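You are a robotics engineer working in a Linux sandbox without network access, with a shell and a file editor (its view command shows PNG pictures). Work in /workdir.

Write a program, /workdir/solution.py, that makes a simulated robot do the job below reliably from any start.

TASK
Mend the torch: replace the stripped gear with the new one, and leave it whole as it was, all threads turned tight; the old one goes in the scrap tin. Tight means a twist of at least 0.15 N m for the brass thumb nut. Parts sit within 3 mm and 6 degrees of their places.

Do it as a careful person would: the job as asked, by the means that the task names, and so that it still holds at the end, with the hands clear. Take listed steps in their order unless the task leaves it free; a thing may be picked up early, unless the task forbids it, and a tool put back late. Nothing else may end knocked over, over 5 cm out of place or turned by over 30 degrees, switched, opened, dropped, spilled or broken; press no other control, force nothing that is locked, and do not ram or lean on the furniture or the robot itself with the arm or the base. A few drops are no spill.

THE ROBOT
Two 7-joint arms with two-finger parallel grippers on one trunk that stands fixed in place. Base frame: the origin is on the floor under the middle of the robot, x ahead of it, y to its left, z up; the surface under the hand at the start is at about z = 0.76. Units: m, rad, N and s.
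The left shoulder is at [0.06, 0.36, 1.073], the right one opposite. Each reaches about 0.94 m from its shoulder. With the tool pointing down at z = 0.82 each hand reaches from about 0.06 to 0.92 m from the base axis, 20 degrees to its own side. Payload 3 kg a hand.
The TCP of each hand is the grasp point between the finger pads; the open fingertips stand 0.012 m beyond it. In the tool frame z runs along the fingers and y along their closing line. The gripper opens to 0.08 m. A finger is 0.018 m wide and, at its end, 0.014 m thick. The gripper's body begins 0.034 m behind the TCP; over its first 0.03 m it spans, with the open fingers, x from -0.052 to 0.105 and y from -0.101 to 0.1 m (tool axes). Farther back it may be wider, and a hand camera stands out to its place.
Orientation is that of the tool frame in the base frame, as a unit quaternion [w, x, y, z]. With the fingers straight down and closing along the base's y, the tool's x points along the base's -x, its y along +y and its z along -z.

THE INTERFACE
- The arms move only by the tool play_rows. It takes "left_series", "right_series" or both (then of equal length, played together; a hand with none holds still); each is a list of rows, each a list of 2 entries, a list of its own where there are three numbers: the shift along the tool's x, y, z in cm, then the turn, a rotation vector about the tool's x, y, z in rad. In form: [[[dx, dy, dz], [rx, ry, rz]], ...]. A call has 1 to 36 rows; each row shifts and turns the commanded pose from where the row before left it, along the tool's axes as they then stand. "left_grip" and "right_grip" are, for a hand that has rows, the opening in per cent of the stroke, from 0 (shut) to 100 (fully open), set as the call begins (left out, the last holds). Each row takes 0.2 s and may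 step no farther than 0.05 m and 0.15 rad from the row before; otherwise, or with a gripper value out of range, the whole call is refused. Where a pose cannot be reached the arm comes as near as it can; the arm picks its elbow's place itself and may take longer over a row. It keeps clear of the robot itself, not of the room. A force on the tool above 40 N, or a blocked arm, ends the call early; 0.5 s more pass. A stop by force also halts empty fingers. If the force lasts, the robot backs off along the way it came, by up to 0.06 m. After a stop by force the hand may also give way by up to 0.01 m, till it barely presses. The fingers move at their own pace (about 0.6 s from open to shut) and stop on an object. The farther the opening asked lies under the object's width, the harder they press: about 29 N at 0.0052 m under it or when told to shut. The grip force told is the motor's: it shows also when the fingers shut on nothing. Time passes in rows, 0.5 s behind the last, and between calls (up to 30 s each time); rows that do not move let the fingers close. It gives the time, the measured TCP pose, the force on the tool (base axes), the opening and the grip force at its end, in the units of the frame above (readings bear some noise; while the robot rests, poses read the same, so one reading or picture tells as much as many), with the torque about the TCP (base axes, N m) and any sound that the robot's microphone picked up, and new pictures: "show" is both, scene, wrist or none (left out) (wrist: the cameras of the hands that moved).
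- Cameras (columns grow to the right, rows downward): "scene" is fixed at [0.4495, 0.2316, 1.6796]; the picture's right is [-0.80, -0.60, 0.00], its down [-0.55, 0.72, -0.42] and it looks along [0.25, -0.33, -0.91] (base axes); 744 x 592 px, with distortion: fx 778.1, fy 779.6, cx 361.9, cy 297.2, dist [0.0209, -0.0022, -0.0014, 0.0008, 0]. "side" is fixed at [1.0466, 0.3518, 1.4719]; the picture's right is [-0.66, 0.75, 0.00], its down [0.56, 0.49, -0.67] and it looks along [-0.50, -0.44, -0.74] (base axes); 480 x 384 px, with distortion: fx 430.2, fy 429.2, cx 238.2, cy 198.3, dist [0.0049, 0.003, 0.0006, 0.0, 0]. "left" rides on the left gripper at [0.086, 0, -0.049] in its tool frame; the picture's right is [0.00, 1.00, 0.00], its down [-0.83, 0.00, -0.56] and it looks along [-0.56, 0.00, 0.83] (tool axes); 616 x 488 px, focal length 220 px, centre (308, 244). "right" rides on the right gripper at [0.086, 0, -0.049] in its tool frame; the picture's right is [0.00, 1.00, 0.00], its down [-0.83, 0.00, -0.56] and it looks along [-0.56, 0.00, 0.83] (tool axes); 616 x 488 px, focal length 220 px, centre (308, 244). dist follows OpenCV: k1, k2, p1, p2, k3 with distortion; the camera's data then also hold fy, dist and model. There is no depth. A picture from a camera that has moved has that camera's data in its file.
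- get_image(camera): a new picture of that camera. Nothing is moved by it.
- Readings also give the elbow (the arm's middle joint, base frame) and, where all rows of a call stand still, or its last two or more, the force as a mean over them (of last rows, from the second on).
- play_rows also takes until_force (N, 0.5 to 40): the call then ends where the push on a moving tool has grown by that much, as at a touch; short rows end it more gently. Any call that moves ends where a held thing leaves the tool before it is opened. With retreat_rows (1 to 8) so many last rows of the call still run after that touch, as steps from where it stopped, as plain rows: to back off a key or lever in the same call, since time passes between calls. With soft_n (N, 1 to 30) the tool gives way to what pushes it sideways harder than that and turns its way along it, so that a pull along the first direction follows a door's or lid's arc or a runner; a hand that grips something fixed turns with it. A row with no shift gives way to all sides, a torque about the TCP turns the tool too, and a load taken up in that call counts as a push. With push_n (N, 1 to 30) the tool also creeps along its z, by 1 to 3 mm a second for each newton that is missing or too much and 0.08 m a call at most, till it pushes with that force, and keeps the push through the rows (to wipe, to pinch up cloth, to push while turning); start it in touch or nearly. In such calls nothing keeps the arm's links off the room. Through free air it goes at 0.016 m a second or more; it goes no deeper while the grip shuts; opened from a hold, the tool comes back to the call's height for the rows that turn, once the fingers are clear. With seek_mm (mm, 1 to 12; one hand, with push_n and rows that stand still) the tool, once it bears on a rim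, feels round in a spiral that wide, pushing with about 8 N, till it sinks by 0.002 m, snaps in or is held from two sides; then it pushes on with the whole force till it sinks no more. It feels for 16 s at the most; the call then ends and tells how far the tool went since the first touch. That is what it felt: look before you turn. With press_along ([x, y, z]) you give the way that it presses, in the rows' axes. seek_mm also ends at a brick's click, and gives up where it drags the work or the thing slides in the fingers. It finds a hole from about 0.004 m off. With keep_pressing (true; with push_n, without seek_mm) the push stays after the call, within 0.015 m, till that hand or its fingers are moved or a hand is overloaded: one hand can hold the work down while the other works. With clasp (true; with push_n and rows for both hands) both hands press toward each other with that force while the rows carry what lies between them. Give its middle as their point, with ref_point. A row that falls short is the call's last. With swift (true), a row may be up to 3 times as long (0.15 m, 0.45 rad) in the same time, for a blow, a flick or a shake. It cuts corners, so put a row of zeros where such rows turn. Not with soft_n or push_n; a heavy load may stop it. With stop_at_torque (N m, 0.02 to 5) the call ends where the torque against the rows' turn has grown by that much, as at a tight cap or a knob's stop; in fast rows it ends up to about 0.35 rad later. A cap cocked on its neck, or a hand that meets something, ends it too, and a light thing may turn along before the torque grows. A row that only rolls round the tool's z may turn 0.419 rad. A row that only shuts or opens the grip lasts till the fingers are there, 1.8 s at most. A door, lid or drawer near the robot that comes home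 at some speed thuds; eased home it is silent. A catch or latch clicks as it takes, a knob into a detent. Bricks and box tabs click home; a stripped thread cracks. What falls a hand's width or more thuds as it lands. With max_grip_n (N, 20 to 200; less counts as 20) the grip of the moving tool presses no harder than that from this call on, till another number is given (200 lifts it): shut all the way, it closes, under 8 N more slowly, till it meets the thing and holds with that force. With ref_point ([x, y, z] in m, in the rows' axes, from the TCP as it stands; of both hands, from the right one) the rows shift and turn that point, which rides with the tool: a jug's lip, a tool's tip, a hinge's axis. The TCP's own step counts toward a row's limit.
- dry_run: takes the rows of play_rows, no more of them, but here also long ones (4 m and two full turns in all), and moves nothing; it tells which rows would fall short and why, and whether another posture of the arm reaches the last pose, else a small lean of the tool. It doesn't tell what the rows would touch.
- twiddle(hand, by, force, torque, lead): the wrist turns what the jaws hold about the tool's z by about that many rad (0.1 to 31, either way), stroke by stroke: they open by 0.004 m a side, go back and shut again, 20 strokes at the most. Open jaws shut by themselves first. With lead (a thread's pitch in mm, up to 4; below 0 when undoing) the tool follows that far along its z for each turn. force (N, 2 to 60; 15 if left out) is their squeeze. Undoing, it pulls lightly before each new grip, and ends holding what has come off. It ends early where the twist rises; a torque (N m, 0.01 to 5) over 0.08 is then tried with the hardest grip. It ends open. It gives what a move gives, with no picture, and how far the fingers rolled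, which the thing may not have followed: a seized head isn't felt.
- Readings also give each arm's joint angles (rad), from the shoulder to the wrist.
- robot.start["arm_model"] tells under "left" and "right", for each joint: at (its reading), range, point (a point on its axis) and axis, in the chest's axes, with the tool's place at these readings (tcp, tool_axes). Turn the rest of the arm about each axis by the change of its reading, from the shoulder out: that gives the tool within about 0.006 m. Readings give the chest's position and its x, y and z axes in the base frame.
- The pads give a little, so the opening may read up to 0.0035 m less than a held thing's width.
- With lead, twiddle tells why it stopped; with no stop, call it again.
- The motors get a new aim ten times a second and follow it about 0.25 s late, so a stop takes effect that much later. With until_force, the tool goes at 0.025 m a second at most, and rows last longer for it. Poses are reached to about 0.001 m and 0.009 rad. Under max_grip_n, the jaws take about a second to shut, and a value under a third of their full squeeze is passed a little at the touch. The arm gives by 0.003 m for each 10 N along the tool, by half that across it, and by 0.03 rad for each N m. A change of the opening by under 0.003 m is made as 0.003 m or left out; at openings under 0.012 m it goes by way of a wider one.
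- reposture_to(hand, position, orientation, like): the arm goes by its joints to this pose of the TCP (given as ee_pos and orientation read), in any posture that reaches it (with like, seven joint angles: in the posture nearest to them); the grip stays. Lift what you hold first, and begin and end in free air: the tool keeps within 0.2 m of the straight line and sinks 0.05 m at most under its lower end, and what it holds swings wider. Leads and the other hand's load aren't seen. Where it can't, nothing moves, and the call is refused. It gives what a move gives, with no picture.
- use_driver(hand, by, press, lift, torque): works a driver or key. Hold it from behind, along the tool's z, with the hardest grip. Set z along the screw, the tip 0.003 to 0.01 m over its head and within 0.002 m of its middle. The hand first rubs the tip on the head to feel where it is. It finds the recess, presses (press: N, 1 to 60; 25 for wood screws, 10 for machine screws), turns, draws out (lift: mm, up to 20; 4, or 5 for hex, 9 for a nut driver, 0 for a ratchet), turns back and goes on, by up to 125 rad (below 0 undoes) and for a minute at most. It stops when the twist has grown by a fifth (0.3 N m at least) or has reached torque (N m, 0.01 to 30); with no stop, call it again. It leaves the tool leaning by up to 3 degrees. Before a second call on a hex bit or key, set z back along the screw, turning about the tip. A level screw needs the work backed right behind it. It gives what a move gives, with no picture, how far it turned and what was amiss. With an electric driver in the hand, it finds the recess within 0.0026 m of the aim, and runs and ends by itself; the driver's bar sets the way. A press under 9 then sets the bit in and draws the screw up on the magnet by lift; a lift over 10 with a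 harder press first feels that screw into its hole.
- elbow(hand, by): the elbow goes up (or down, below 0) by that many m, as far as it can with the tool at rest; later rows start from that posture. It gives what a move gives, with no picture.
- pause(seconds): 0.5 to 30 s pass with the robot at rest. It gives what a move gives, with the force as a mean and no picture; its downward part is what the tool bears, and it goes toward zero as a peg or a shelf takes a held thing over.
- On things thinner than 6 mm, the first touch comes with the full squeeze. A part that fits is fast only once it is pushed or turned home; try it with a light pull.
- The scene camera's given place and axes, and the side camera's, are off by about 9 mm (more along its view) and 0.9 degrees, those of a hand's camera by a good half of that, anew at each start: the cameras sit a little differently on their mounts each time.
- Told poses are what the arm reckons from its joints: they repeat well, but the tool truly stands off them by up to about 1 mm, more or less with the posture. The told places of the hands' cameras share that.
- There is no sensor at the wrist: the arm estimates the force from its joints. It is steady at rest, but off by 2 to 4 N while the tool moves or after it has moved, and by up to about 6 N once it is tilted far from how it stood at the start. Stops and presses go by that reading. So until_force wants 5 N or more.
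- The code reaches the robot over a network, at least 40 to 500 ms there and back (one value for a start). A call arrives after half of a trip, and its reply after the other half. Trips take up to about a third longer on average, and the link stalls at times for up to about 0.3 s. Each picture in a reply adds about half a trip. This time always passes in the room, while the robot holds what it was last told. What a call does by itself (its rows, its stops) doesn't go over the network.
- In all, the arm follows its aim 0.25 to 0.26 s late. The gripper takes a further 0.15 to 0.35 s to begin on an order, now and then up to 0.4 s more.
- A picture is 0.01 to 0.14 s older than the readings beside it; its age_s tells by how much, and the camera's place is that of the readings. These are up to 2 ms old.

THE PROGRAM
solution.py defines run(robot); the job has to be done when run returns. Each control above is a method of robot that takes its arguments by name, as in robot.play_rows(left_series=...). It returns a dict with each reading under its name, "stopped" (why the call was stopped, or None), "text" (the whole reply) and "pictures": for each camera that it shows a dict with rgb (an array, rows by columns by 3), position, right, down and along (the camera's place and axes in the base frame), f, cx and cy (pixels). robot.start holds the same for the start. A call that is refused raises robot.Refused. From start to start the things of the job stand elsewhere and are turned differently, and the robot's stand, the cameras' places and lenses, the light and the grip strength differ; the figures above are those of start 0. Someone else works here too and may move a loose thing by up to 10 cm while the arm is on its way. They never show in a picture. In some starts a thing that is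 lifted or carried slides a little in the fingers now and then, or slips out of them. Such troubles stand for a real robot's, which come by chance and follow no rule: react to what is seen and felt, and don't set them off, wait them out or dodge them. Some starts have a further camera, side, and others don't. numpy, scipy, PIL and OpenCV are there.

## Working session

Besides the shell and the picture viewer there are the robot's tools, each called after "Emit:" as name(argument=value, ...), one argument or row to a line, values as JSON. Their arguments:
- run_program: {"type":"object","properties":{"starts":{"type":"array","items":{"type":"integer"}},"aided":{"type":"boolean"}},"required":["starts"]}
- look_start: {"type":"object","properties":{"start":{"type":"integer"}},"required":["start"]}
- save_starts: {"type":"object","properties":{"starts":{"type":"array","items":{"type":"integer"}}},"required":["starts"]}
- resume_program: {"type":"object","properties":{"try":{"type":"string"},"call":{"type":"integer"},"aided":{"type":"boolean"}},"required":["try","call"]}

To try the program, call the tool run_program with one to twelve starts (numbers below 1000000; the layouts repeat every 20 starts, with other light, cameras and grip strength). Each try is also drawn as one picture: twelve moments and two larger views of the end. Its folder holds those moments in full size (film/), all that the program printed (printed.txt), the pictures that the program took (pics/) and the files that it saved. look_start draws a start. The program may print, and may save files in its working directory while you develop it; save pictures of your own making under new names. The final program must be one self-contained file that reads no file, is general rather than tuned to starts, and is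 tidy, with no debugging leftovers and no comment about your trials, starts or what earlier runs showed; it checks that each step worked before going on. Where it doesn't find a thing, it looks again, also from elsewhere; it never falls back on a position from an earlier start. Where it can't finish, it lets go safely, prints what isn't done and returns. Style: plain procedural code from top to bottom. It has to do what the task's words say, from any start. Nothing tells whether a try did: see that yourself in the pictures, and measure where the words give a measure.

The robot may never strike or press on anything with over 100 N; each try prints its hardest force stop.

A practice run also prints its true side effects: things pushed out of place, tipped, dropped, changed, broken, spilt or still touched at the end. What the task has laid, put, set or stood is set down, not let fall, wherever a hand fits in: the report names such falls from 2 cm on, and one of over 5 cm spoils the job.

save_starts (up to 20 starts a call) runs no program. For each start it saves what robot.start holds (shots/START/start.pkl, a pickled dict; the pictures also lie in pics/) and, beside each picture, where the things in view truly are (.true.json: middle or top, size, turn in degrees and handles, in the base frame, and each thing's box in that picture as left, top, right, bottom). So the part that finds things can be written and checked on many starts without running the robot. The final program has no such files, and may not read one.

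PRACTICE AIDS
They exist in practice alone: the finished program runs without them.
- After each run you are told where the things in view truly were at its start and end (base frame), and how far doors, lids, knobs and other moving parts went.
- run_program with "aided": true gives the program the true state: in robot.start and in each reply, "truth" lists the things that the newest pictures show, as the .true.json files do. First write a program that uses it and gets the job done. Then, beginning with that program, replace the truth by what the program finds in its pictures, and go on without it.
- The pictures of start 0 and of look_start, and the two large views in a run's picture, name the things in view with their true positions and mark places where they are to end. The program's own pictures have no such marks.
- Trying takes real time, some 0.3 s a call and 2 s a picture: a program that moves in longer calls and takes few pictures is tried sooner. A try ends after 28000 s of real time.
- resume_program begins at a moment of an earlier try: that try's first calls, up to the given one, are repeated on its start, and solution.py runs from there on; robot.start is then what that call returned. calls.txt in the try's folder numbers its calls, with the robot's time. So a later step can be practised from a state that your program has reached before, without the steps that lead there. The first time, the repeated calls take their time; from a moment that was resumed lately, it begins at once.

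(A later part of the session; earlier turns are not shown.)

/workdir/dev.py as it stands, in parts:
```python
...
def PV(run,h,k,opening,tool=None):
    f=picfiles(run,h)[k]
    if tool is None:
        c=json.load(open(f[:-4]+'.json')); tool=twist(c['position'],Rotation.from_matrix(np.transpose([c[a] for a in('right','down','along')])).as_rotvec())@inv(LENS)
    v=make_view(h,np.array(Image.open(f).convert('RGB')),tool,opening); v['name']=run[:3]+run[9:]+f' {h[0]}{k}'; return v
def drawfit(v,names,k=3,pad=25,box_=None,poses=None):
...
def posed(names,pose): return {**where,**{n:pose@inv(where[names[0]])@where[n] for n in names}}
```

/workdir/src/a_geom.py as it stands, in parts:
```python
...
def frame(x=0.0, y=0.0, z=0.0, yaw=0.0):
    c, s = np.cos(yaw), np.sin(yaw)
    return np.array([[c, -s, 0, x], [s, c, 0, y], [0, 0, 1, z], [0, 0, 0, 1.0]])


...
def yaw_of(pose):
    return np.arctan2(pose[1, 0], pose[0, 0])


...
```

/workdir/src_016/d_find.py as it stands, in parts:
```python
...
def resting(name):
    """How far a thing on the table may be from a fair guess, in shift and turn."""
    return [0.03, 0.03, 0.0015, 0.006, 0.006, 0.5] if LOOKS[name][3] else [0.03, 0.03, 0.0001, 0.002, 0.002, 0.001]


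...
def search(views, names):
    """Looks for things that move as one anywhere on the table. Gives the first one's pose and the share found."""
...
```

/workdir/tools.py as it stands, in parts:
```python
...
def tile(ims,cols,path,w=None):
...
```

```bash
cd /workdir && sed -n '149,153p' runs/018_start32/calls.txt | cut -c1-600; cat > solution.py <<'E'
def show(r):
    t=[(o['name'][:10],o['yaw'],round(o['centre'][2]*1e3)) for o in r.get('truth') or [] if 'thumb' in o['name'] or 'body' in o['name']]
    print(r['clock'],r['left_ee_pos'],r['left_ft_force'],r['left_grip_width'],r['left_grasp_force'],r['stopped'],t)
def run(robot):
    S=[[0,0,0],[0,0,0]]
    show(robot.start)
    for i in range(4):
        show(robot.play_rows(left_series=[S]*3+[[[0,0,0],[0,0,-0.025]]]*4,push_n=18))
        show(robot.play_rows(left_series=[S],show='wrist'))
E
sed -n '420,450p' runs/018_start21/log.txt | cut -c1-200
```

```text
149 346.3 s play_rows
150 347.1 s play_rows
151 349.4 s play_rows
152 350.2 s play_rows
153 352.1 s play_rows
> take_old_gear_out
  > pick old gear
    > grasp left old gear
      #235 [497] l n=14 0.024  (787.9 128.2 842.8 y-84.3) F=[-0.3, 0.7, -1.7] Tz=0.03 w=0.024 g=0.1  
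      > find left old gear
        fit@236 body q=0.86 (789.8 119.0 758.8 y-83.7) d=[ 0.5  1.4 -1.2 -1.9 -1.8  8.2] err [-0.2 -0.2 -1.3] 0.3 tilt 0
        fit@236 body q=0.86 (789.8 119.0 758.8 y-83.7) d=[ 0.5  1.4 -1.2 -1.8 -1.8  8.2] err [-0.2 -0.2 -1.3] 0.3 tilt 0
      < find True 1s
      #237 [500] l n=3   (787.9 128.5 822.2 y-83.7) F=[0.0, 1.6, -0.9] Tz=0.25 w=0.024 g=0.0  
      #238 [502] l n=8  {'until_force': 7} (788.3 128.7 792.7 y-83.7) F=[-1.2, 1.4, -1.6] Tz=0.13 w=0.024 g=0.1  
      #239 [503] l n=1 0 {'max_grip_n': 20} (788.3 128.8 792.7 y-83.7) F=[-1.3, 1.4, -1.7] Tz=0.13 w=0.0116 g=18.2  
    < grasp True 6s
    > lift left old gear
      #240 [507] l n=13   (788.9 128.4 852.4 y-83.7) F=[-0.6, 0.5, -1.6] Tz=-0.07 w=0.0116 g=18.4  
      look@241 held old gear err [ 0.4 -0.2 -1.6]  tilt 0 w=0.0116
      fit@241 old gear q=0.38 (789.4 127.8 829.8 y-83.7) d=[-0.  -0.  -0.6  0.1 -0.5 -0. ] err [ 0.4 -0.2 -2.2]  tilt 0
    < lift True 5s
  > park old gear (932.6 -140.3 759.5 y48.7) [arr, arr, arr, arr]
    > pick old gear
    > free_spot left old gear (932.6 -140.3 759.5 y48.7)
    < free_spot [0.0038, (727.1 88.1 760.0 y180.0)] 2s
    > set_down left old gear (727.1 88.1 760.0 y180.0)
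      #242 [514] l n=17   (727.9 89.3 812.4 y-179.8) F=[-0.1, -0.2, 0.7] Tz=0.15 w=0.0116 g=19.3  
      look@243 held old gear err [-0.6  0.5 -1. ]  tilt 0 w=0.0116
      fit@243 old gear q=0.45 (727.4 88.5 790.0 y-179.8) d=[-0.  -0.   0.   0.1  1.8 -0. ] err [-0.6  0.5 -1. ]  tilt 0
      #244 [517] l n=9  {'until_force': 7} (727.5 88.6 780.7 y179.7) F=[1.0, 1.1, 1.8] Tz=0.2 w=0.0116 g=19.4  
      #245 [518] l n=1 0.024  (727.3 88.7 779.5 y179.7) F=[0.4, 0.8, -0.4] Tz=0.09 w=0.0238 g=0.1  
      #246 [520] l n=5   (727.4 88.7 830.3 y179.7) F=[-0.3, 0.4, -2.1] Tz=-0.17 w=0.0238 g=0.0  
    < set_down True 10s
< take_old_gear_out False 23s
ck9 take_old_gear_out  call 246 t=520 real=726
```

Emit:
resume_program(
  try="018_start32",
  call=150,
  aided=true,
)

```text
start 32: the program ran to its end; ended at 359 s after 8 calls; force stops 0; side effects: wt nut0 is still touched; picture: runs/020_start32/film.png
truly, at the start (base frame, m): torch body middle [0.694, 0.121, 0.792], turned -108.0 degrees; new gear middle [0.764, -0.094, 0.769], turned 109.0 degrees; torch cover middle [0.686, 0.096, 0.798], turned -108.0 degrees; brass thumb nut middle [0.704, 0.152, 0.818], turned -108.0 degrees; brass thumb nut middle [0.661, 0.02, 0.818], turned -108.0 degrees; torch crank middle [0.673, 0.056, 0.842], turned -108.0 degrees; scrap top [0.679, -0.135, 0.764], turned 102.0 degrees; scrap tin middle [0.679, -0.135, 0.771], turned 102.0 degrees
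truly, at the end (base frame, m): torch body middle [0.696, 0.121, 0.792], turned -107.0 degrees; new gear middle [0.633, -0.067, 0.769], turned -159.0 degrees; torch cover middle [0.688, 0.095, 0.798], turned -107.0 degrees; brass thumb nut middle [0.705, 0.152, 0.818], turned -77.0 degrees; brass thumb nut middle [0.617, -0.128, 0.767], turned 83.0 degrees; torch crank middle [0.696, 0.067, 0.842], turned -10.0 degrees; scrap top [0.679, -0.135, 0.764], turned 102.0 degrees; leaflet middle [0.879, 0.014, 0.905], turned -92.0 degrees; dial middle [0.92, 0.32, 0.808], turned to 0.0 degrees (shut 0.0, open 355.0); kitchen timer middle [0.92, 0.32, 0.777], turned -110.0 degrees; scrap tin middle [0.679, -0.135, 0.771], turned 102.0 degrees; butter dish lid middle [1.06, 0.17, 0.804], turned 100.0 degrees; butter dish middle [1.06, 0.17, 0.768], turned 100.0 degrees; marmalade jar middle [1.03, -0.05, 0.822], turned -90.0 degrees
truly, parts that move: dial turns from 0 (shut) to 355 (open) degrees: 0 at the start, 0 to 0 on the way, 0 at the end
347.1 [0.7068, 0.1526, 0.8245] [-0.1, 0.6, 16.9] 0.0231 37.8 None [('torch body', -107.0, 792), ('brass thum', -99.0, 818), ('brass thum', 83.0, 767)]
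349.1 [0.7068, 0.1527, 0.8245] [-1.1, 2.7, 17.9] 0.0231 37.9 None [('torch body', -107.0, 792), ('brass thum', -93.0, 818), ('brass thum', 83.0, 767)]
349.9 [0.7068, 0.1527, 0.8245] [-0.3, 3.0, 16.9] 0.0231 38.1 None [('torch body', -107.0, 792), ('brass thum', -93.0, 818), ('brass thum', 83.0, 767)]
352.0 [0.7067, 0.1529, 0.8245] [0.3, 3.7, 16.7] 0.0231 37.7 None [('torch body', -107.0, 792), ('brass thum', -88.0, 818), ('brass thum', 83.0, 767)]
352.8 [0.7067, 0.1529, 0.8245] [0.3, 3.7, 17.0] 0.0231 38.2 None [('torch body', -107.0, 792), ('brass thum', -88.0, 818), ('brass thum', 83.0, 767)]
354.9 [0.7067, 0.153, 0.8245] [-2.9, 3.2, 18.9] 0.0231 37.9 None [('torch body', -107.0, 792), ('brass thum', -82.0, 818), ('brass thum', 83.0, 767)]
355.7 [0.7067, 0.153, 0.8245] [-2.6, 2.9, 18.7] 0.0231 38.3 None [('torch body', -107.0, 792), ('brass thum', -82.0, 818), ('brass thum', 83.0, 767)]
357.8 [0.7067, 0.1531, 0.8246] [-2.2, 3.1, 17.8] 0.0231 38.1 None [('torch body', -107.0, 792), ('brass thum', -77.0, 818), ('brass thum', 83.0, 767)]
358.6 [0.7067, 0.1531, 0.8246] [-2.4, 3.1, 18.1] 0.0231 38.1 None [('torch body', -107.0, 792), ('brass thum', -77.0, 818), ('brass thum', 83.0, 767)]
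```

```bash
cd /workdir && cat > t13.py <<'E'
import sys,re,glob
for d in sorted(glob.glob(sys.argv[1])):
    L=open(d+'/log.txt').read().split('\n'); print(d)
    i=0
    while i<len(L):
        m=re.search(r'> drags_torch (\w+) nut (-?\d) (\d+)',L[i])
        if m:
            j=i+1; zs=[];ns=[];bs=[];xy=[]
            while j<len(L) and '< drags_torch' not in L[j]:
                a=re.search(r"push_n': \d+\} \(([\d.]+) (-?[\d.]+) ([\d.]+) y",L[j])
                if a: zs.append(float(a[3])); xy.append((float(a[1]),float(a[2])))
                b=re.search(r'nuts (\[.*\]) body (\S+)',L[j])
                if b: ns.append(eval(b[1])); bs.append(float(b[2]))
                j+=1
            if ns:
                # the nut that changes
                k=max(range(len(ns[0])),key=lambda k:(ns[0][k][1]>800)*(1+len({n[k][0] for n in ns if len(n)>k}))) if ns[0] else None
                a=[n[k][0] if k is not None and len(n)>k else None for n in ns]
                if zs or m[2]=='1': print('  ',m[1],m[2],m[3],'z',zs[-4:],'nut',a[-9:],'body',[round(b-bs[0]) for b in bs[-9:]])
                else: print('  ',m[1],m[2],m[3],'n',len(ns),'nut',a[-3:])
            i=j
        i+=1
E
python3 t13.py 'runs/018_*' | cut -c1-170
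```

```text
runs/018_start21
   tail 1 5 z [825.8, 825.7, 825.8, 825.6] nut [2, 8, 14, 19, 25] body [0, 0, 0, 0, 0]
   head 1 5 z [825.5, 825.0, 824.6, 824.1] nut [9, 15, 21, 27, 33] body [0, 0, 0, 0, 0]
   head -1 90 n 21 nut [343, 339, 338]
   head -1 9 z [824.0, 824.0, 824.0, 824.0] nut [338, 336, 331, 327, 322, 320, 318, 318, 317] body [0, 0, 0, 0, 0, -2, -4, -4, -4]
   head 1 3 z [] nut [317, 317, 317] body [0, 0, 5]
   tail -1 90 n 22 nut [116, 111, 108]
   tail -1 9 z [824.1, 823.9, 823.9, 823.9] nut [108, 108, 106, 102, 99, 95, 93, 92] body [0, 0, 0, 0, -2, -3, -6, -11]
   tail 1 3 z [] nut [317, 317] body [0, 4]
runs/018_start31
   tail 1 5 z [824.9, 824.9, 824.9, 824.9] nut [0, 0, 4, 9, 15] body [0, 0, 0, 0, 0]
   head 1 5 z [826.1, 825.9, 825.7, 825.7] nut [1, 6, 12, 18, 23] body [0, 0, 0, 0, 0]
   head -1 90 n 24 nut [148, 145, 142]
   head -1 9 z [824.6, 824.6, 824.6, 824.6] nut [135, 129, 124, 122, 119, 118, 118, 118, 118] body [0, 0, 0, 0, 0, 0, 0, 0, 0]
   head 1 3 z [] nut [118] body [0]
   tail -1 90 n 24 nut [231, 226, 226]
   tail -1 9 z [824.9, 824.9, 824.8, 824.4] nut [224, 222, 222, 221, 221, 220, 217, 214, 213] body [0, 0, -1, -1, -1, -1, -1, -3, -6]
   tail 1 3 z [] nut [118] body [0]
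runs/018_start32
   tail 1 5 z [825.5, 825.0, 824.7, 824.7] nut [13, 19, 25, 30, 36] body [0, 0, 0, 0, 0]
   head 1 5 z [824.6, 824.6, 824.6, 836.9] nut [1, 1, 3, 8, 302] body [0, 0, 0, 0, 0]
runs/018_start35
   tail 1 5 z [828.1, 827.6, 827.6, 827.4] nut [6, 12, 18, 24, 29] body [0, 0, 0, 0, 0]
   head 1 5 z [828.0, 827.3, 826.6, 825.0] nut [6, 11, 18, 34, 40] body [0, 0, 0, 0, 0]
   head -1 90 n 20 nut [250, 245, 243]
   head -1 9 z [825.0, 825.0, 825.0, 824.9] nut [242, 238, 233, 230, 230, 229, 229, 229, 229] body [0, 0, 0, 0, -1, -1, -1, -1, -1]
   head 1 3 z [] nut [229] body [0]
   tail -1 90 n 21 nut [235, 231, 229]
   tail -1 9 z [825.6, 825.1, 824.8, 824.8] nut [229, 229, 225, 220, 219] body [0, 0, 0, 0, -4]
   tail 1 3 z [] nut [229] body [0]
runs/018_start36
   tail 1 5 z [827.1, 826.8, 826.2, 825.8] nut [6, 21, 27, 33, 39] body [0, 0, 0, 0, 0]
   head 1 5 z [825.4, 825.4, 825.4, 825.4] nut [0, 0, 2, 7, 12] body [0, 0, 0, 0, 0]
   head -1 90 n 23 nut [345, 340, 338]
   head -1 9 z [825.5, 825.5, 825.5, 825.5] nut [335, 335, 334, 334, 334, 330, 325, 322, 318] body [0, 0, 0, 0, 0, 0, 0, -1, -2]
   head 1 3 z [] nut [319] body [0]
   tail -1 90 n 24 nut [111, 109, 108]
   tail -1 9 z [825.6, 825.6, 825.6, 825.6] nut [106, 106, 106, 105, 105, 104, 100, 97, 96] body [0, 0, 0, 0, 0, 0, -1, -3, -8]
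   tail 1 3 z [] nut [319] body [0]
runs/018_start42
   tail 1 5 z [825.9, 825.0, 824.7, 824.5] nut [0, 0, 3, 8, 14] body [0, 0, 0, 0, 0]
   head 1 5 z [827.0, 826.8, 826.5, 826.3] nut [4, 10, 16, 21, 27] body [0, 0, 0, 0, 0]
   head -1 90 n 20 nut [338, 333, 330]
   head -1 9 z [824.4, 824.3, 824.4, 824.2] nut [330, 326, 321, 317, 315, 314, 314, 313, 313] body [0, 0, 0, 0, 0, 0, 0, 0, 0]
   head 1 3 z [] nut [313] body [0]
   tail -1 90 n 24 nut [235, 233, 232]
   tail -1 9 z [824.3, 824.4, 824.4, 824.3] nut [229, 228, 228, 228, 227, 227, 225, 220, 216] body [0, 0, 0, 0, 1, 1, -1, -1, -1]
   tail 1 3 z [] nut [314] body [0]
runs/018_start43
   tail 1 5 z [826.4, 826.1, 825.6, 825.4] nut [7, 14, 20, 26, 32] body [0, 0, 0, 0, 0]
   head 1 5 z [825.0, 825.0, 825.0, 825.0] nut [0, 4, 9, 14, 20] body [0, 0, 0, 0, 0]
   head -1 90 n 21 nut [214, 210, 207]
   head -1 9 z [824.8, 824.9, 824.9, 824.9] nut [202, 196, 195, 194, 194, 193, 193, 193, 192] body [0, 0, 0, 0, 0, 0, 0, 0, 0]
   head 1 3 z [] nut [192] body [0]
   tail -1 90 n 21 nut [14, 9, 6]
   tail -1 9 z [825.1, 825.0, 825.0, 825.3] nut [6, 6, 2, 359, 355, 353] body [0, 0, 0, -2, -3, -7]
   tail 1 3 z [] nut [192, 192, 192] body [0, 0, 0]
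   tail -1 90 n 1 nut [192]
   tail -1 9 z [824.9, 825.0, 825.0, 825.0] nut [354, 353, 352, 352, 352, 352, 352, 350, 350] body [0, 0, 0, 0, 0, 0, 0, 0, 0]
   tail 1 3 z [] nut [349, 350] body [0, 3]
runs/018_start44
   tail 1 5 z [827.2, 827.1, 827.1, 827.1] nut [0, 1, 7, 12, 18] body [0, 0, 0, 0, 0]
   head 1 5 z [827.8, 827.6, 827.4, 827.2] nut [3, 9, 15, 21, 27] body [0, 0, 0, 0, 0]
   head -1 90 n 22 nut [335, 333, 332]
   head -1 9 z [825.9, 825.9, 825.9, 825.9] nut [332, 332, 332, 326, 322, 317, 316] body [0, 0, 0, 0, 0, 0, -4]
   head 1 3 z [] nut [316, 316, 316] body [0, 2, 7]
   tail -1 90 n 23 nut [242, 239, 239]
   tail -1 9 z [825.8, 825.8, 826.0, 825.6] nut [238, 238, 238, 238, 233, 229, 226, 225] body [0, 0, 0, 0, 0, 0, -2, -7]
   tail 1 3 z [] nut [316, 316] body [0, 5]
runs/018_start47
   tail 1 5 z [825.4, 825.2, 825.1, 825.1] nut [0, 0, 5, 10, 16] body [0, 0, 0, 0, 0]
   head 1 5 z [827.7, 827.4, 827.4, 827.3] nut [5, 10, 16, 22, 28] body [0, 0, 0, 0, 0]
   head -1 90 n 21 nut [0, 356, 356]
   head -1 9 z [825.0, 825.1, 824.9, 824.9] nut [356, 354, 349, 344, 340, 338, 335] body [0, 0, 0, 0, 0, -2, -5]
   head 1 3 z [] nut [335, 336, 336] body [0, 0, 5]
   tail -1 90 n 21 nut [224, 218, 216]
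   tail -1 9 z [825.0, 825.1, 825.1, 825.1] nut [216, 212, 210, 207, 204, 204, 203, 203, 203] body [0, 0, 0, -2, -2, -2, -2, -2, -2]
   tail 1 3 z [] nut [335] body [0]
runs/018_start48
   tail 1 5 z [827.4, 827.3, 827.1, 827.0] nut [8, 14, 20, 26, 32] body [0, 0, 0, 0, 0]
   head 1 5 z [827.0, 826.8, 826.5, 826.0] nut [5, 10, 16, 22, 28] body [0, 0, 0, 0, 0]
   head -1 90 n 21 nut [59, 54, 52]
   head -1 9 z [824.8, 824.8, 824.8, 824.7] nut [52, 52, 48, 42, 37, 35, 32] body [0, 0, 0, 0, 0, -2, -5]
   head 1 3 z [] nut [33, 33, 33] body [0, 1, 5]
   tail -1 90 n 23 nut [329, 326, 326]
   tail -1 9 z [824.7, 824.7, 824.7, 824.6] nut [325, 325, 325, 325, 321, 317, 315] body [0, 0, 0, 0, 0, -1, -4]
   tail 1 3 z [] nut [315, 316, 316] body [0, 1, 6]
runs/018_start49
   tail 1 5 z [827.4, 827.3, 827.3, 827.0] nut [6, 12, 18, 23, 30] body [0, 0, 0, 0, 0]
   head 1 5 z [829.3, 829.3, 829.2, 828.9] nut [5, 11, 17, 23, 29] body [0, 0, 0, 0, 0]
   head -1 90 n 24 nut [329, 324, 324]
   head -1 9 z [825.2, 825.1, 825.0, 825.0] nut [318, 316, 315, 315, 315, 315, 314, 310, 307] body [0, 0, 0, 0, 0, 0, 0, 0, -2]
   head 1 3 z [] nut [307] body [0]
   tail -1 90 n 21 nut [49, 44, 44]
   tail -1 9 z [825.3, 825.2, 825.2, 825.0] nut [44, 44, 40, 35, 30, 30] body [0, 0, 0, 0, 0, -5]
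   tail 1 3 z [] nut [307, 307, 307] body [0, 0, 0]
   tail -1 90 n 1 nut [307]
   tail -1 9 z [825.0, 825.1, 825.0, 825.0] nut [29, 28, 28, 27, 27, 27, 27, 25, 24] body [0, 0, 0, 0, 0, 0, 0, 0, 0]
   tail 1 3 z [] nut [308, 307] body [0, 5]
runs/018_start54
   tail 1 5 z [827.4, 826.9, 826.8, 825.5] nut [10, 16, 21, 27, 32] body [0, 0, 1, 1, 1]
   head 1 5 z [825.0, 825.0, 825.0, 825.0] nut [0, 0, 0, 4, 9] body [0, 0, 0, 0, 0]
   head -1 90 n 19 nut [4, 358, 357]
   head -1 9 z [825.0, 825.0, 825.0, 824.8] nut [353, 348, 343, 340, 339, 339, 338, 338, 338] body [0, 0, 0, -2, -3, -3, -3, -3, -3]
   head 1 3 z [] nut [338] body [0]
   tail -1 90 n 22 nut [336, 333, 333]
   tail -1 9 z [825.2, 825.1, 825.1, 825.0] nut [333, 333, 332, 328, 324, 320, 319] body [0, 0, 0, 0, -1, -2, -6]
   tail 1 3 z [] nut [338, 338, 339] body [0, 0, 0]
   tail -1 90 n 2 nut [338, 339]
   tail -1 9 z [825.9, 825.0, 824.8, 824.8] nut [321, 317, 313, 310, 309] body [0, 0, 0, -3, -7]
   tail 1 3 z [] nut [338] body [0]
```

```bash
cd /workdir && cat > solution.py <<'E'
import numpy as np
def show(r,tag=''):
    t=[(o['name'][:5],o['yaw']) for o in r.get('truth') or [] if 'thumb' in o['name'] or 'body' in o['name']][:2]
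    print(tag,r['clock'],r['left_ee_pos'],r['left_ft_force'],r['left_ft_torque'][2],r['left_grip_width'],(r['stopped'] or '')[:90],t)
def run(robot):
    S=[[0,0,0],[0,0,0]]
    big=0
    for i in range(150):
        for way in (-1,1):
            r=robot.play_rows(left_series=[S]*1+[[[0,0,0],[0,0,way*0.025]]]*10,push_n=18)
            big=max(big,np.linalg.norm(r['left_ft_force']))
            if r['stopped']:
                show(r,i); return
        if i%30==0: show(robot.play_rows(left_series=[S],show='wrist'),i)
    print(big)
E
```

```text
(no output)
```

Emit:
resume_program(
  try="018_start32",
  call=150,
  aided=true,
)

```text
start 32: the program ran to its end; ended at 1194 s after 305 calls; force stops 0; side effects: wt nut0 is still touched; picture: runs/021_start32/film.png
truly, at the start (base frame, m): torch body middle [0.694, 0.121, 0.792], turned -108.0 degrees; new gear middle [0.764, -0.094, 0.769], turned 109.0 degrees; torch cover middle [0.686, 0.096, 0.798], turned -108.0 degrees; brass thumb nut middle [0.704, 0.152, 0.818], turned -108.0 degrees; brass thumb nut middle [0.661, 0.02, 0.818], turned -108.0 degrees; torch crank middle [0.673, 0.056, 0.842], turned -108.0 degrees; scrap top [0.679, -0.135, 0.764], turned 102.0 degrees; scrap tin middle [0.679, -0.135, 0.771], turned 102.0 degrees
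truly, at the end (base frame, m): torch body middle [0.697, 0.12, 0.792], turned -107.0 degrees; new gear middle [0.633, -0.067, 0.769], turned -159.0 degrees; big black gear middle [0.681, 0.069, 0.808], turned -10.0 degrees; torch cover middle [0.688, 0.096, 0.798], turned -107.0 degrees; brass thumb nut middle [0.706, 0.152, 0.818], turned -100.0 degrees; brass thumb nut middle [0.617, -0.128, 0.767], turned 83.0 degrees; torch crank middle [0.696, 0.067, 0.842], turned -10.0 degrees; scrap top [0.679, -0.135, 0.764], turned 102.0 degrees; leaflet middle [0.879, 0.014, 0.905], turned -92.0 degrees; dial middle [0.92, 0.32, 0.808], turned to 0.0 degrees (shut 0.0, open 355.0); kitchen timer middle [0.92, 0.32, 0.777], turned -110.0 degrees; scrap tin middle [0.679, -0.135, 0.771], turned 102.0 degrees; butter dish lid middle [1.06, 0.17, 0.804], turned 100.0 degrees; butter dish middle [1.06, 0.17, 0.768], turned 100.0 degrees; marmalade jar middle [1.03, -0.05, 0.822], turned -90.0 degrees
truly, parts that move: dial turns from 0 (shut) to 355 (open) degrees: 0 at the start, 0 to 0 on the way, 0 at the end
0 353.6 [0.7068, 0.1525, 0.8245] [0.1, 0.0, 19.7] 0.0 0.0231  [('torch', -107.0), ('brass', -99.0)]
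30 522.9 [0.7067, 0.152, 0.8242] [-0.7, -0.1, 19.0] -0.01 0.0231  [('torch', -107.0), ('brass', -101.0)]
60 692.3 [0.7066, 0.1517, 0.8242] [0.1, -1.4, 18.4] -0.15 0.0231  [('torch', -107.0), ('brass', -100.0)]
90 861.6 [0.7067, 0.1517, 0.8242] [0.4, 0.2, 18.0] -0.03 0.0231  [('torch', -107.0), ('brass', -100.0)]
120 1031.1 [0.7066, 0.1518, 0.8242] [-0.3, -0.7, 18.2] 0.0 0.0231  [('torch', -107.0), ('brass', -100.0)]
21.122026417936326
```

```bash
cd /workdir && cat > solution.py <<'E'
import numpy as np
def show(r,tag=''):
    t=[(o['name'][:5],o['yaw']) for o in r.get('truth') or [] if 'thumb' in o['name'] or 'body' in o['name']][:2]
    print(tag,r['left_ee_pos'],r['left_ft_force'],r['left_ft_torque'],r['left_grip_width'],(r['stopped'] or '')[:90],t)
def run(robot):
    S=[[0,0,0],[0,0,0]]
    for P in (4,16,28):
        robot.play_rows(left_series=[S]*10,push_n=P)
        for way in (1,-1,1,-1):
            r=robot.play_rows(left_series=[[[0,way*0.1,0],[0,0,0]]]*10+[S]*3,push_n=P)
            show(r,(P,way))
E
```

```text
(no output)
```

Emit:
resume_program(
  try="018_start32",
  call=150,
  aided=true,
)

```text
start 32: the program ran to its end; ended at 393 s after 15 calls; force stops 0; side effects: wt nut0 is still touched; picture: runs/022_start32/film.png
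truly, at the start (base frame, m): torch body middle [0.694, 0.121, 0.792], turned -108.0 degrees; new gear middle [0.764, -0.094, 0.769], turned 109.0 degrees; torch cover middle [0.686, 0.096, 0.798], turned -108.0 degrees; brass thumb nut middle [0.704, 0.152, 0.818], turned -108.0 degrees; brass thumb nut middle [0.661, 0.02, 0.818], turned -108.0 degrees; torch crank middle [0.673, 0.056, 0.842], turned -108.0 degrees; scrap top [0.679, -0.135, 0.764], turned 102.0 degrees; scrap tin middle [0.679, -0.135, 0.771], turned 102.0 degrees
truly, at the end (base frame, m): torch body middle [0.698, 0.115, 0.792], turned -107.0 degrees; new gear middle [0.633, -0.067, 0.769], turned -159.0 degrees; big black gear middle [0.682, 0.063, 0.808], turned -11.0 degrees; torch cover middle [0.69, 0.089, 0.798], turned -107.0 degrees; brass thumb nut middle [0.708, 0.146, 0.818], turned -100.0 degrees; brass thumb nut middle [0.617, -0.128, 0.767], turned 83.0 degrees; torch crank middle [0.697, 0.06, 0.842], turned -11.0 degrees; scrap top [0.679, -0.135, 0.764], turned 102.0 degrees; leaflet middle [0.879, 0.014, 0.905], turned -92.0 degrees; dial middle [0.92, 0.32, 0.808], turned to 0.0 degrees (shut 0.0, open 355.0); kitchen timer middle [0.92, 0.32, 0.777], turned -110.0 degrees; scrap tin middle [0.679, -0.135, 0.771], turned 102.0 degrees; butter dish lid middle [1.06, 0.17, 0.804], turned 100.0 degrees; butter dish middle [1.06, 0.17, 0.768], turned 100.0 degrees; marmalade jar middle [1.03, -0.05, 0.822], turned -90.0 degrees
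truly, parts that move: dial turns from 0 (shut) to 355 (open) degrees: 0 at the start, 0 to 0 on the way, 0 at the end
(4, 1) [0.7058, 0.1432, 0.8247] [1.4, 2.0, 3.9] [-0.11, 0.2, -0.08] 0.0231  [('torch', -107.0), ('brass', -99.0)]
(4, -1) [0.7035, 0.1526, 0.8248] [-0.5, -0.9, 3.4] [-0.23, 0.14, -0.04] 0.0231  [('torch', -107.0), ('brass', -99.0)]
(4, 1) [0.7059, 0.143, 0.8248] [-0.6, 3.3, 4.1] [0.01, 0.1, 0.0] 0.0231  [('torch', -107.0), ('brass', -100.0)]
(4, -1) [0.7039, 0.152, 0.8248] [-1.3, -1.4, 4.0] [-0.01, -0.04, -0.12] 0.0231  [('torch', -107.0), ('brass', -100.0)]
(16, 1) [0.7075, 0.1459, 0.8247] [-1.7, 7.0, 17.2] [0.04, 0.08, 0.1] 0.0231  [('torch', -107.0), ('brass', -100.0)]
(16, -1) [0.7059, 0.1498, 0.8246] [-0.6, -5.2, 16.1] [-0.08, 0.0, -0.1] 0.0231  [('torch', -107.0), ('brass', -100.0)]
(16, 1) [0.7076, 0.1451, 0.8247] [-2.1, 5.2, 15.8] [-0.21, 0.15, -0.14] 0.0231  [('torch', -107.0), ('brass', -100.0)]
(16, -1) [0.7061, 0.1495, 0.8247] [-1.7, -5.4, 17.0] [0.2, 0.02, 0.0] 0.0231  [('torch', -107.0), ('brass', -100.0)]
(28, 1) [0.7089, 0.1465, 0.8245] [-4.6, 8.0, 28.3] [0.13, 0.05, -0.04] 0.0231  [('torch', -107.0), ('brass', -100.0)]
(28, -1) [0.7087, 0.1468, 0.8243] [3.8, -7.0, 28.6] [-0.22, 0.07, 0.03] 0.0231  [('torch', -107.0), ('brass', -100.0)]
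(28, 1) [0.7093, 0.1457, 0.8243] [-1.0, 7.1, 26.7] [-0.27, -0.01, -0.04] 0.0231  [('torch', -107.0), ('brass', -100.0)]
(28, -1) [0.709, 0.1461, 0.8243] [3.6, -8.6, 29.1] [-0.32, 0.14, -0.06] 0.0231  [('torch', -107.0), ('brass', -100.0)]
```

```bash
cd /workdir
ls runs/018_start21/pics | tail -16; cat dev.py; cat t7.py; python3 - <<'E'
from PIL import Image
import glob
f=sorted(glob.glob('/workdir/runs/018_start21/pics/*right*.png'))[-7:]
print(f)
im=Image.new('RGB',(616*2,488*2))
for i,p in enumerate([f[0],f[1],f[2],f[4]]): im.paste(Image.open(p),(616*(i%2),488*(i//2)))
im.save('/workdir/v/a.png')
E
```

```text
699_left.json
699_left.png
702_right.json
702_right.png
705_right.json
705_right.png
707_right.json
707_right.png
709_right.json
709_right.png
711_right.json
711_right.png
714_right.json
714_right.png
716_right.json
716_right.png
import sys,glob,os,pickle,time,json; sys.path.insert(0,'/workdir')
for f in sorted(glob.glob('/workdir/src/*.py')): exec(compile(open(f).read(),f,'exec'))
from tools import tile,label,zoom,start,truth
from PIL import Image
np.set_printoptions(precision=2,suppress=True,linewidth=200)
def rundir(r): return sorted(glob.glob(f'/workdir/runs/{r}'))[-1]
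def picfiles(run,h): return [f for f in sorted(glob.glob(f'{rundir(run)}/pics/*_{h}.png'),key=lambda f:int(f.split('/')[-1].split('_')[0])) if not f.endswith(f'/000_{h}.png')]
def PV(run,h,k,opening,tool=None):
    f=picfiles(run,h)[k]
    if tool is None:
        c=json.load(open(f[:-4]+'.json')); tool=twist(c['position'],Rotation.from_matrix(np.transpose([c[a] for a in('right','down','along')])).as_rotvec())@inv(LENS)
    v=make_view(h,np.array(Image.open(f).convert('RGB')),tool,opening); v['name']=run[:3]+run[9:]+f' {h[0]}{k}'; return v
def drawfit(v,names,k=3,pad=25,box_=None,poses=None):
    P,n,st,src=visible_edges(v,names,poses or where); uv=pixels(camera_of(v),P)
    if len(P)==0: return v['rgb'].copy()
    o,c=find_edges(v['image'],uv,n,st,3)
    x0,y0=np.maximum(uv.min(0)-pad,0).astype(int); x1,y1=np.minimum(uv.max(0)+pad,[616,488]).astype(int)
    if box_: x0,y0,x1,y1=box_
    z=zoom(v['rgb'],x0,y0,x1,y1,k,.8,0)
    for (a,b),oo,cc in zip(uv,o,c): cv2.circle(z,(int((a-x0+.5)*k),int((b-y0+.5)*k)),1,(0,255,0) if cc>0 and abs(oo)<1.5 else (255,0,255),-1)
    return label(z,v.get('name',''),col=(0,255,255))
def fits(run): return pickle.load(open(rundir(run)+'/fits.pkl','rb'))
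_maps={}
def picmap(run):
    if run not in _maps:
        fs=sorted([f for f in glob.glob(f'{rundir(run)}/pics/*.png') if f.endswith(('left.png','right.png')) and not f.split('/')[-1].startswith('000')],key=lambda f:int(f.split('/')[-1].split('_')[0]))
        import re
        L=[(int(n),int(k)) for n,k in re.findall(r'#(\d+) \[\d+\] . n=(\d+)',open(rundir(run)+'/log.txt').read())]
        cov={c for n,k in L for c in range(n-(k+35)//36+1,n+1)}; first=min(cov)
        looks=[c for c in range(first,max(cov)+3) if c not in cov]
        if first>2:
            looks=[c for c in looks if c<=max(max(cov),max(F['views'][-1]['call'] for F in fits(run)))]; fs=fs[-len(looks):]
        _maps[run]=dict(zip(looks,fs))
    return _maps[run]
def loadview(run,v):
    f=v.get('file') and rundir(run)+'/'+v['file'] or picmap(run)[v['call']]
    w=make_view(v['hand'],np.array(Image.open(f).convert('RGB')),v['tool'],v['opening']); w['name']=f"{run[:3]}s{run[9:]}@{v['call']}"; w['truth']=v['truth']; w['call']=v['call']; w['file']=f
    return w
def restore(run,F):
    where.clear(); where.update(F['where']); mount.update(F['mount']); return [loadview(run,v) for v in F['views']]
def posed(names,pose): return {**where,**{n:pose@inv(where[names[0]])@where[n] for n in names}}
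from dev import *
import sys
ims=[]
for spec in sys.argv[1:]:
  run,calls,*nm=spec.split(':')
  for c in map(int,calls.split(',')):
    Fs=[F for F in fits(run) if F['views'][-1]['call']==c and (not nm or F['names'][0].startswith(nm[0]))]; F=Fs[0]
    v=restore(run,F)[-1]
    im=drawfit(v,F['names'],k=1,box_=(0,0,616,488),poses=posed(F['names'],F['pose']))
    ims.append(im)
tile(ims,3,'v/a.png')
['/workdir/runs/018_start21/pics/702_right.png', '/workdir/runs/018_start21/pics/705_right.png', '/workdir/runs/018_start21/pics/707_right.png', '/workdir/runs/018_start21/pics/709_right.png', '/workdir/runs/018_start21/pics/711_right.png', '/workdir/runs/018_start21/pics/714_right.png', '/workdir/runs/018_start21/pics/716_right.png']
```

View /workdir/v/a.png

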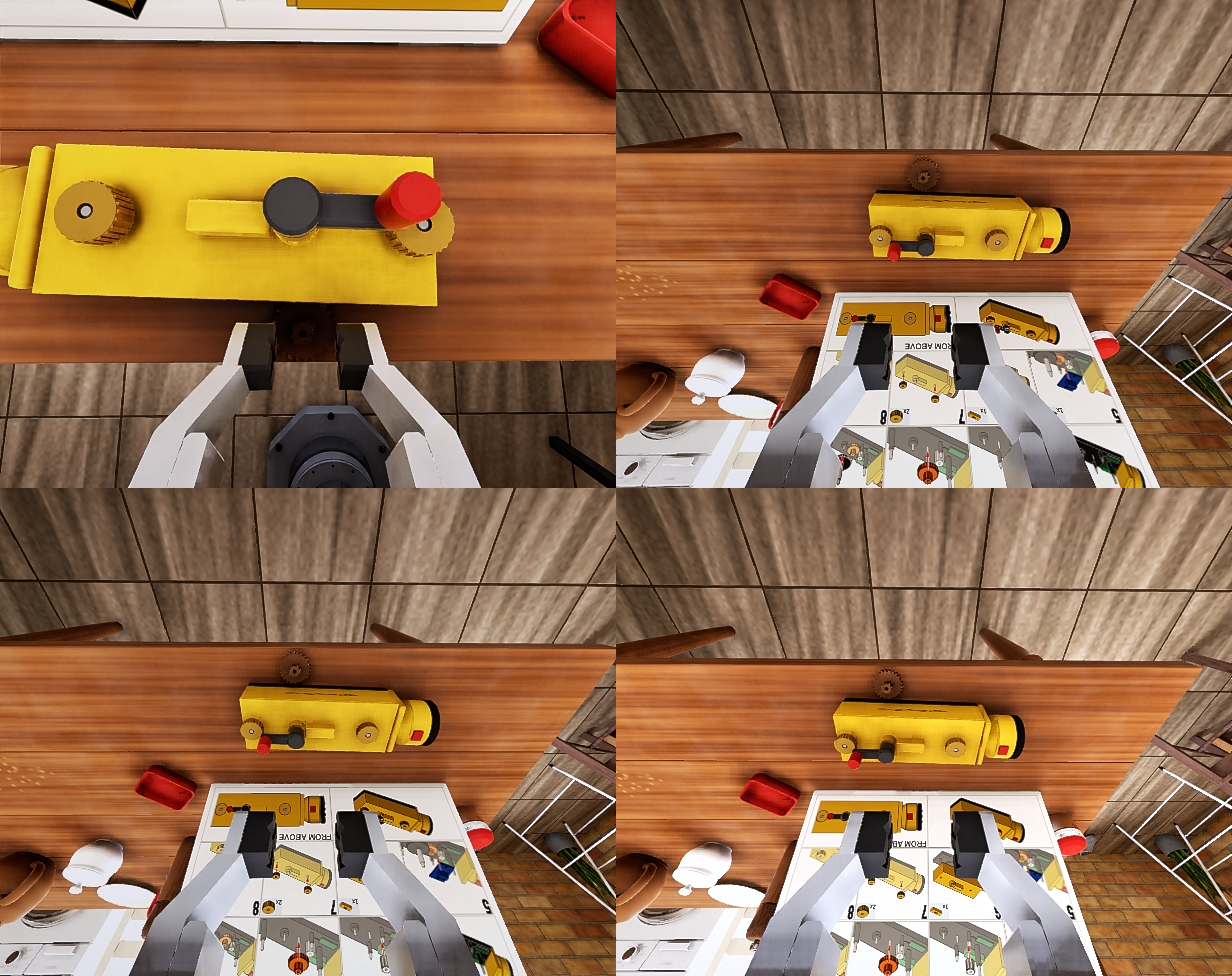

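View /workdir/runs/018_start21/film.png

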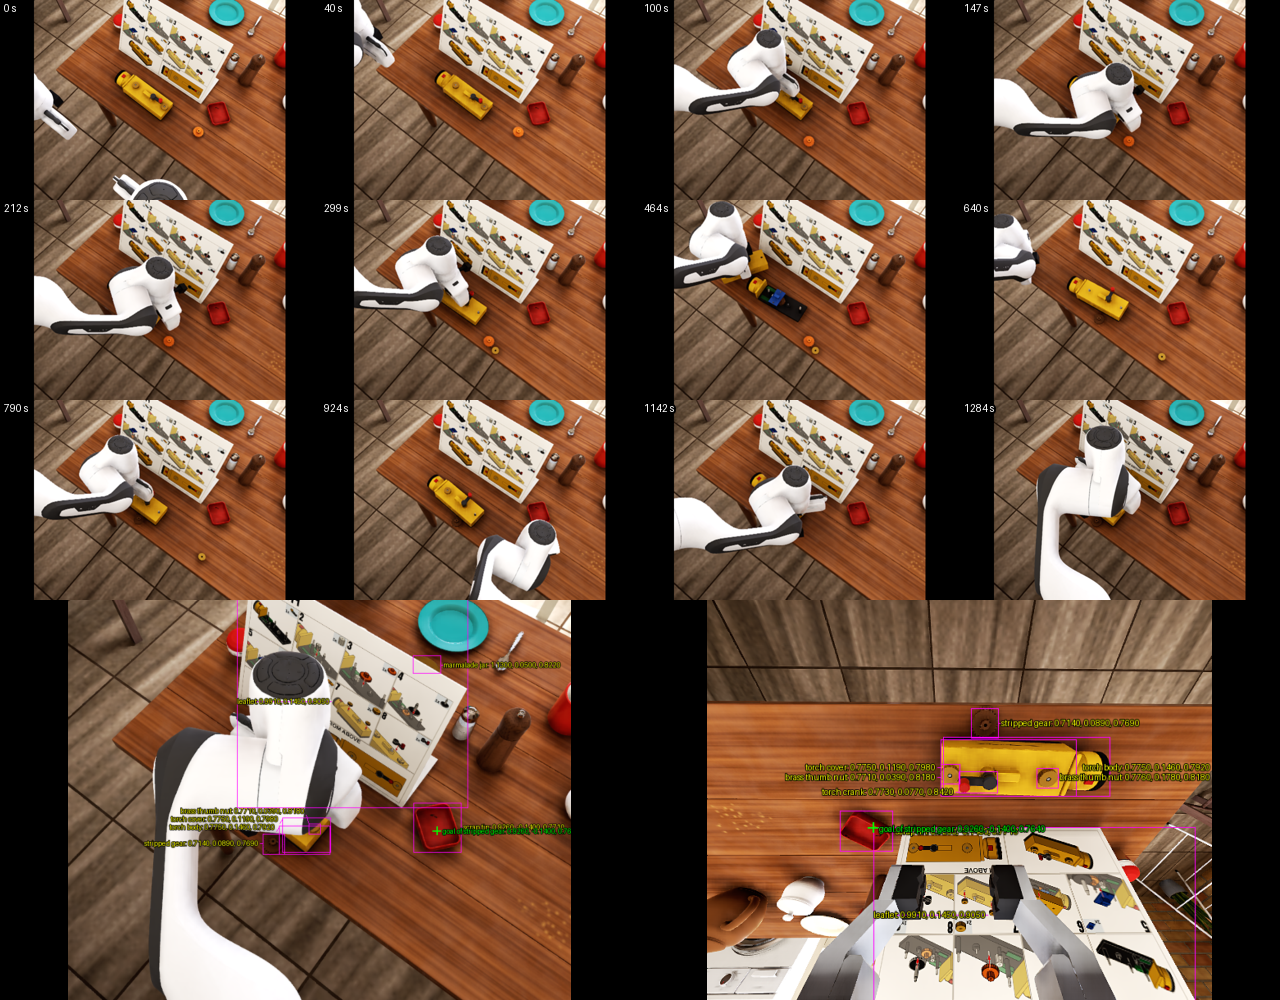

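```bash
cd /workdir && export OMP_NUM_THREADS=1 && cat > t14.py <<'E'
from dev import *
c=pickle.load(open('runs/018_start21/ck18.pkl','rb')); where.update(c['where']); torch[:]=c['torch']; mount.update(c['mount'])
print(where['table'][:3,3]*1e3, np.degrees(yaw_of(where['table'])))
ims=[]
for k in range(-6,0):
    v=PV('018_start21','right',k,0.024)
    p,s=search([v],['old gear'])
    out=[]
    for reaches in ((6,4),(12,6,3,2),(24,12,6,3,2)):
        for g in (where['old gear'],frame(.714,.089,.76)):
            q,t=fit([v],['old gear'],g,resting('old gear'),reaches); out.append((np.round(q[:2,3]*1e3),round(t,2)))
    print(k,np.round(p[:2,3]*1e3),round(s,2),out)
    ims.append(drawfit(v,['old gear'],k=5,poses=posed(['old gear'],q)))
tile(ims,3,'v/a.png')
E
python3 t14.py; cat > t15.py <<'E'
import sys,re,glob,numpy as np
D=[]
for d in sorted(glob.glob('runs/018_*')):
    L=open(d+'/log.txt').read().split('\n')
    for i,l in enumerate(L):
        if re.search(r'> drags_torch \w+ nut 1 5',l):
            g=[x for x in L[i-4:i] if 'max_grip_n' in x][-1]
            y=float(re.search(r' y(-?[\d.]+)\)',g)[1]); w=float(re.search(r'w=([\d.]+)',g)[1])
            b=[re.search(r'body (\S+)',x) for x in L[i:i+4] if 'nuts' in x][0]
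            D.append(((y-float(b[1]))%30,w*1e3))
print([(round(a),round(w,1)) for a,w in sorted(D)])
E
python3 t15.py
```

```text
[682.21 498.08 760.  ] -0.015601808832968985
-6 [734.  56.] 0.52 [(array([726.,  88.]), np.float64(0.56)), (array([717.,  90.]), np.float64(0.93)), (array([721.,  98.]), np.float64(0.5)), (array([724.,  86.]), np.float64(0.57)), (array([735.,  91.]), np.float64(0.25)), (array([721.,  97.]), np.float64(0.46))]
-5 [993. 420.] 0.41 [(array([726.,  87.]), np.float64(0.5)), (array([717.,  90.]), np.float64(1.0)), (array([717.,  90.]), np.float64(1.0)), (array([717.,  90.]), np.float64(1.0)), (array([717.,  90.]), np.float64(1.0)), (array([717.,  90.]), np.float64(1.0))]
-4 [ 916. -109.] 0.36 [(array([726.,  88.]), np.float64(0.53)), (array([717.,  91.]), np.float64(1.0)), (array([718.,  92.]), np.float64(1.0)), (array([717.,  91.]), np.float64(1.0)), (array([733., 104.]), np.float64(0.29)), (array([717.,  91.]), np.float64(1.0))]
-3 [994. 416.] 0.42 [(array([726.,  91.]), np.float64(0.57)), (array([717.,  90.]), np.float64(1.0)), (array([726.,  91.]), np.float64(0.62)), (array([717.,  90.]), np.float64(1.0)), (array([718.,  90.]), np.float64(1.0)), (array([717.,  90.]), np.float64(1.0))]
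-2 [ 895. -134.] 0.25 [(array([726.,  90.]), np.float64(0.72)), (array([717.,  91.]), np.float64(1.0)), (array([735.,  88.]), np.float64(0.15)), (array([717.,  91.]), np.float64(1.0)), (array([733.,  92.]), np.float64(0.27)), (array([717.,  91.]), np.float64(1.0))]
-1 [993. 426.] 0.53 [(array([725.,  88.]), np.float64(0.57)), (array([716.,  90.]), np.float64(1.0)), (array([731.,  82.]), np.float64(0.14)), (array([716.,  90.]), np.float64(1.0)), (array([727.,  88.]), 0.0), (array([725.,  87.]), np.float64(0.42))]
[(1, 23.9), (2, 23.8), (2, 24.0), (4, 23.9), (5, 24.1), (7, 23.5), (9, 23.2), (10, 23.2), (14, 23.1), (14, 23.2), (15, 23.3), (16, 23.4), (17, 23.5), (17, 23.2), (17, 23.4), (18, 23.1), (20, 23.7), (22, 23.9), (24, 23.8), (24, 23.9), (26, 24.1), (26, 24.0), (28, 24.1), (29, 24.0)]
```

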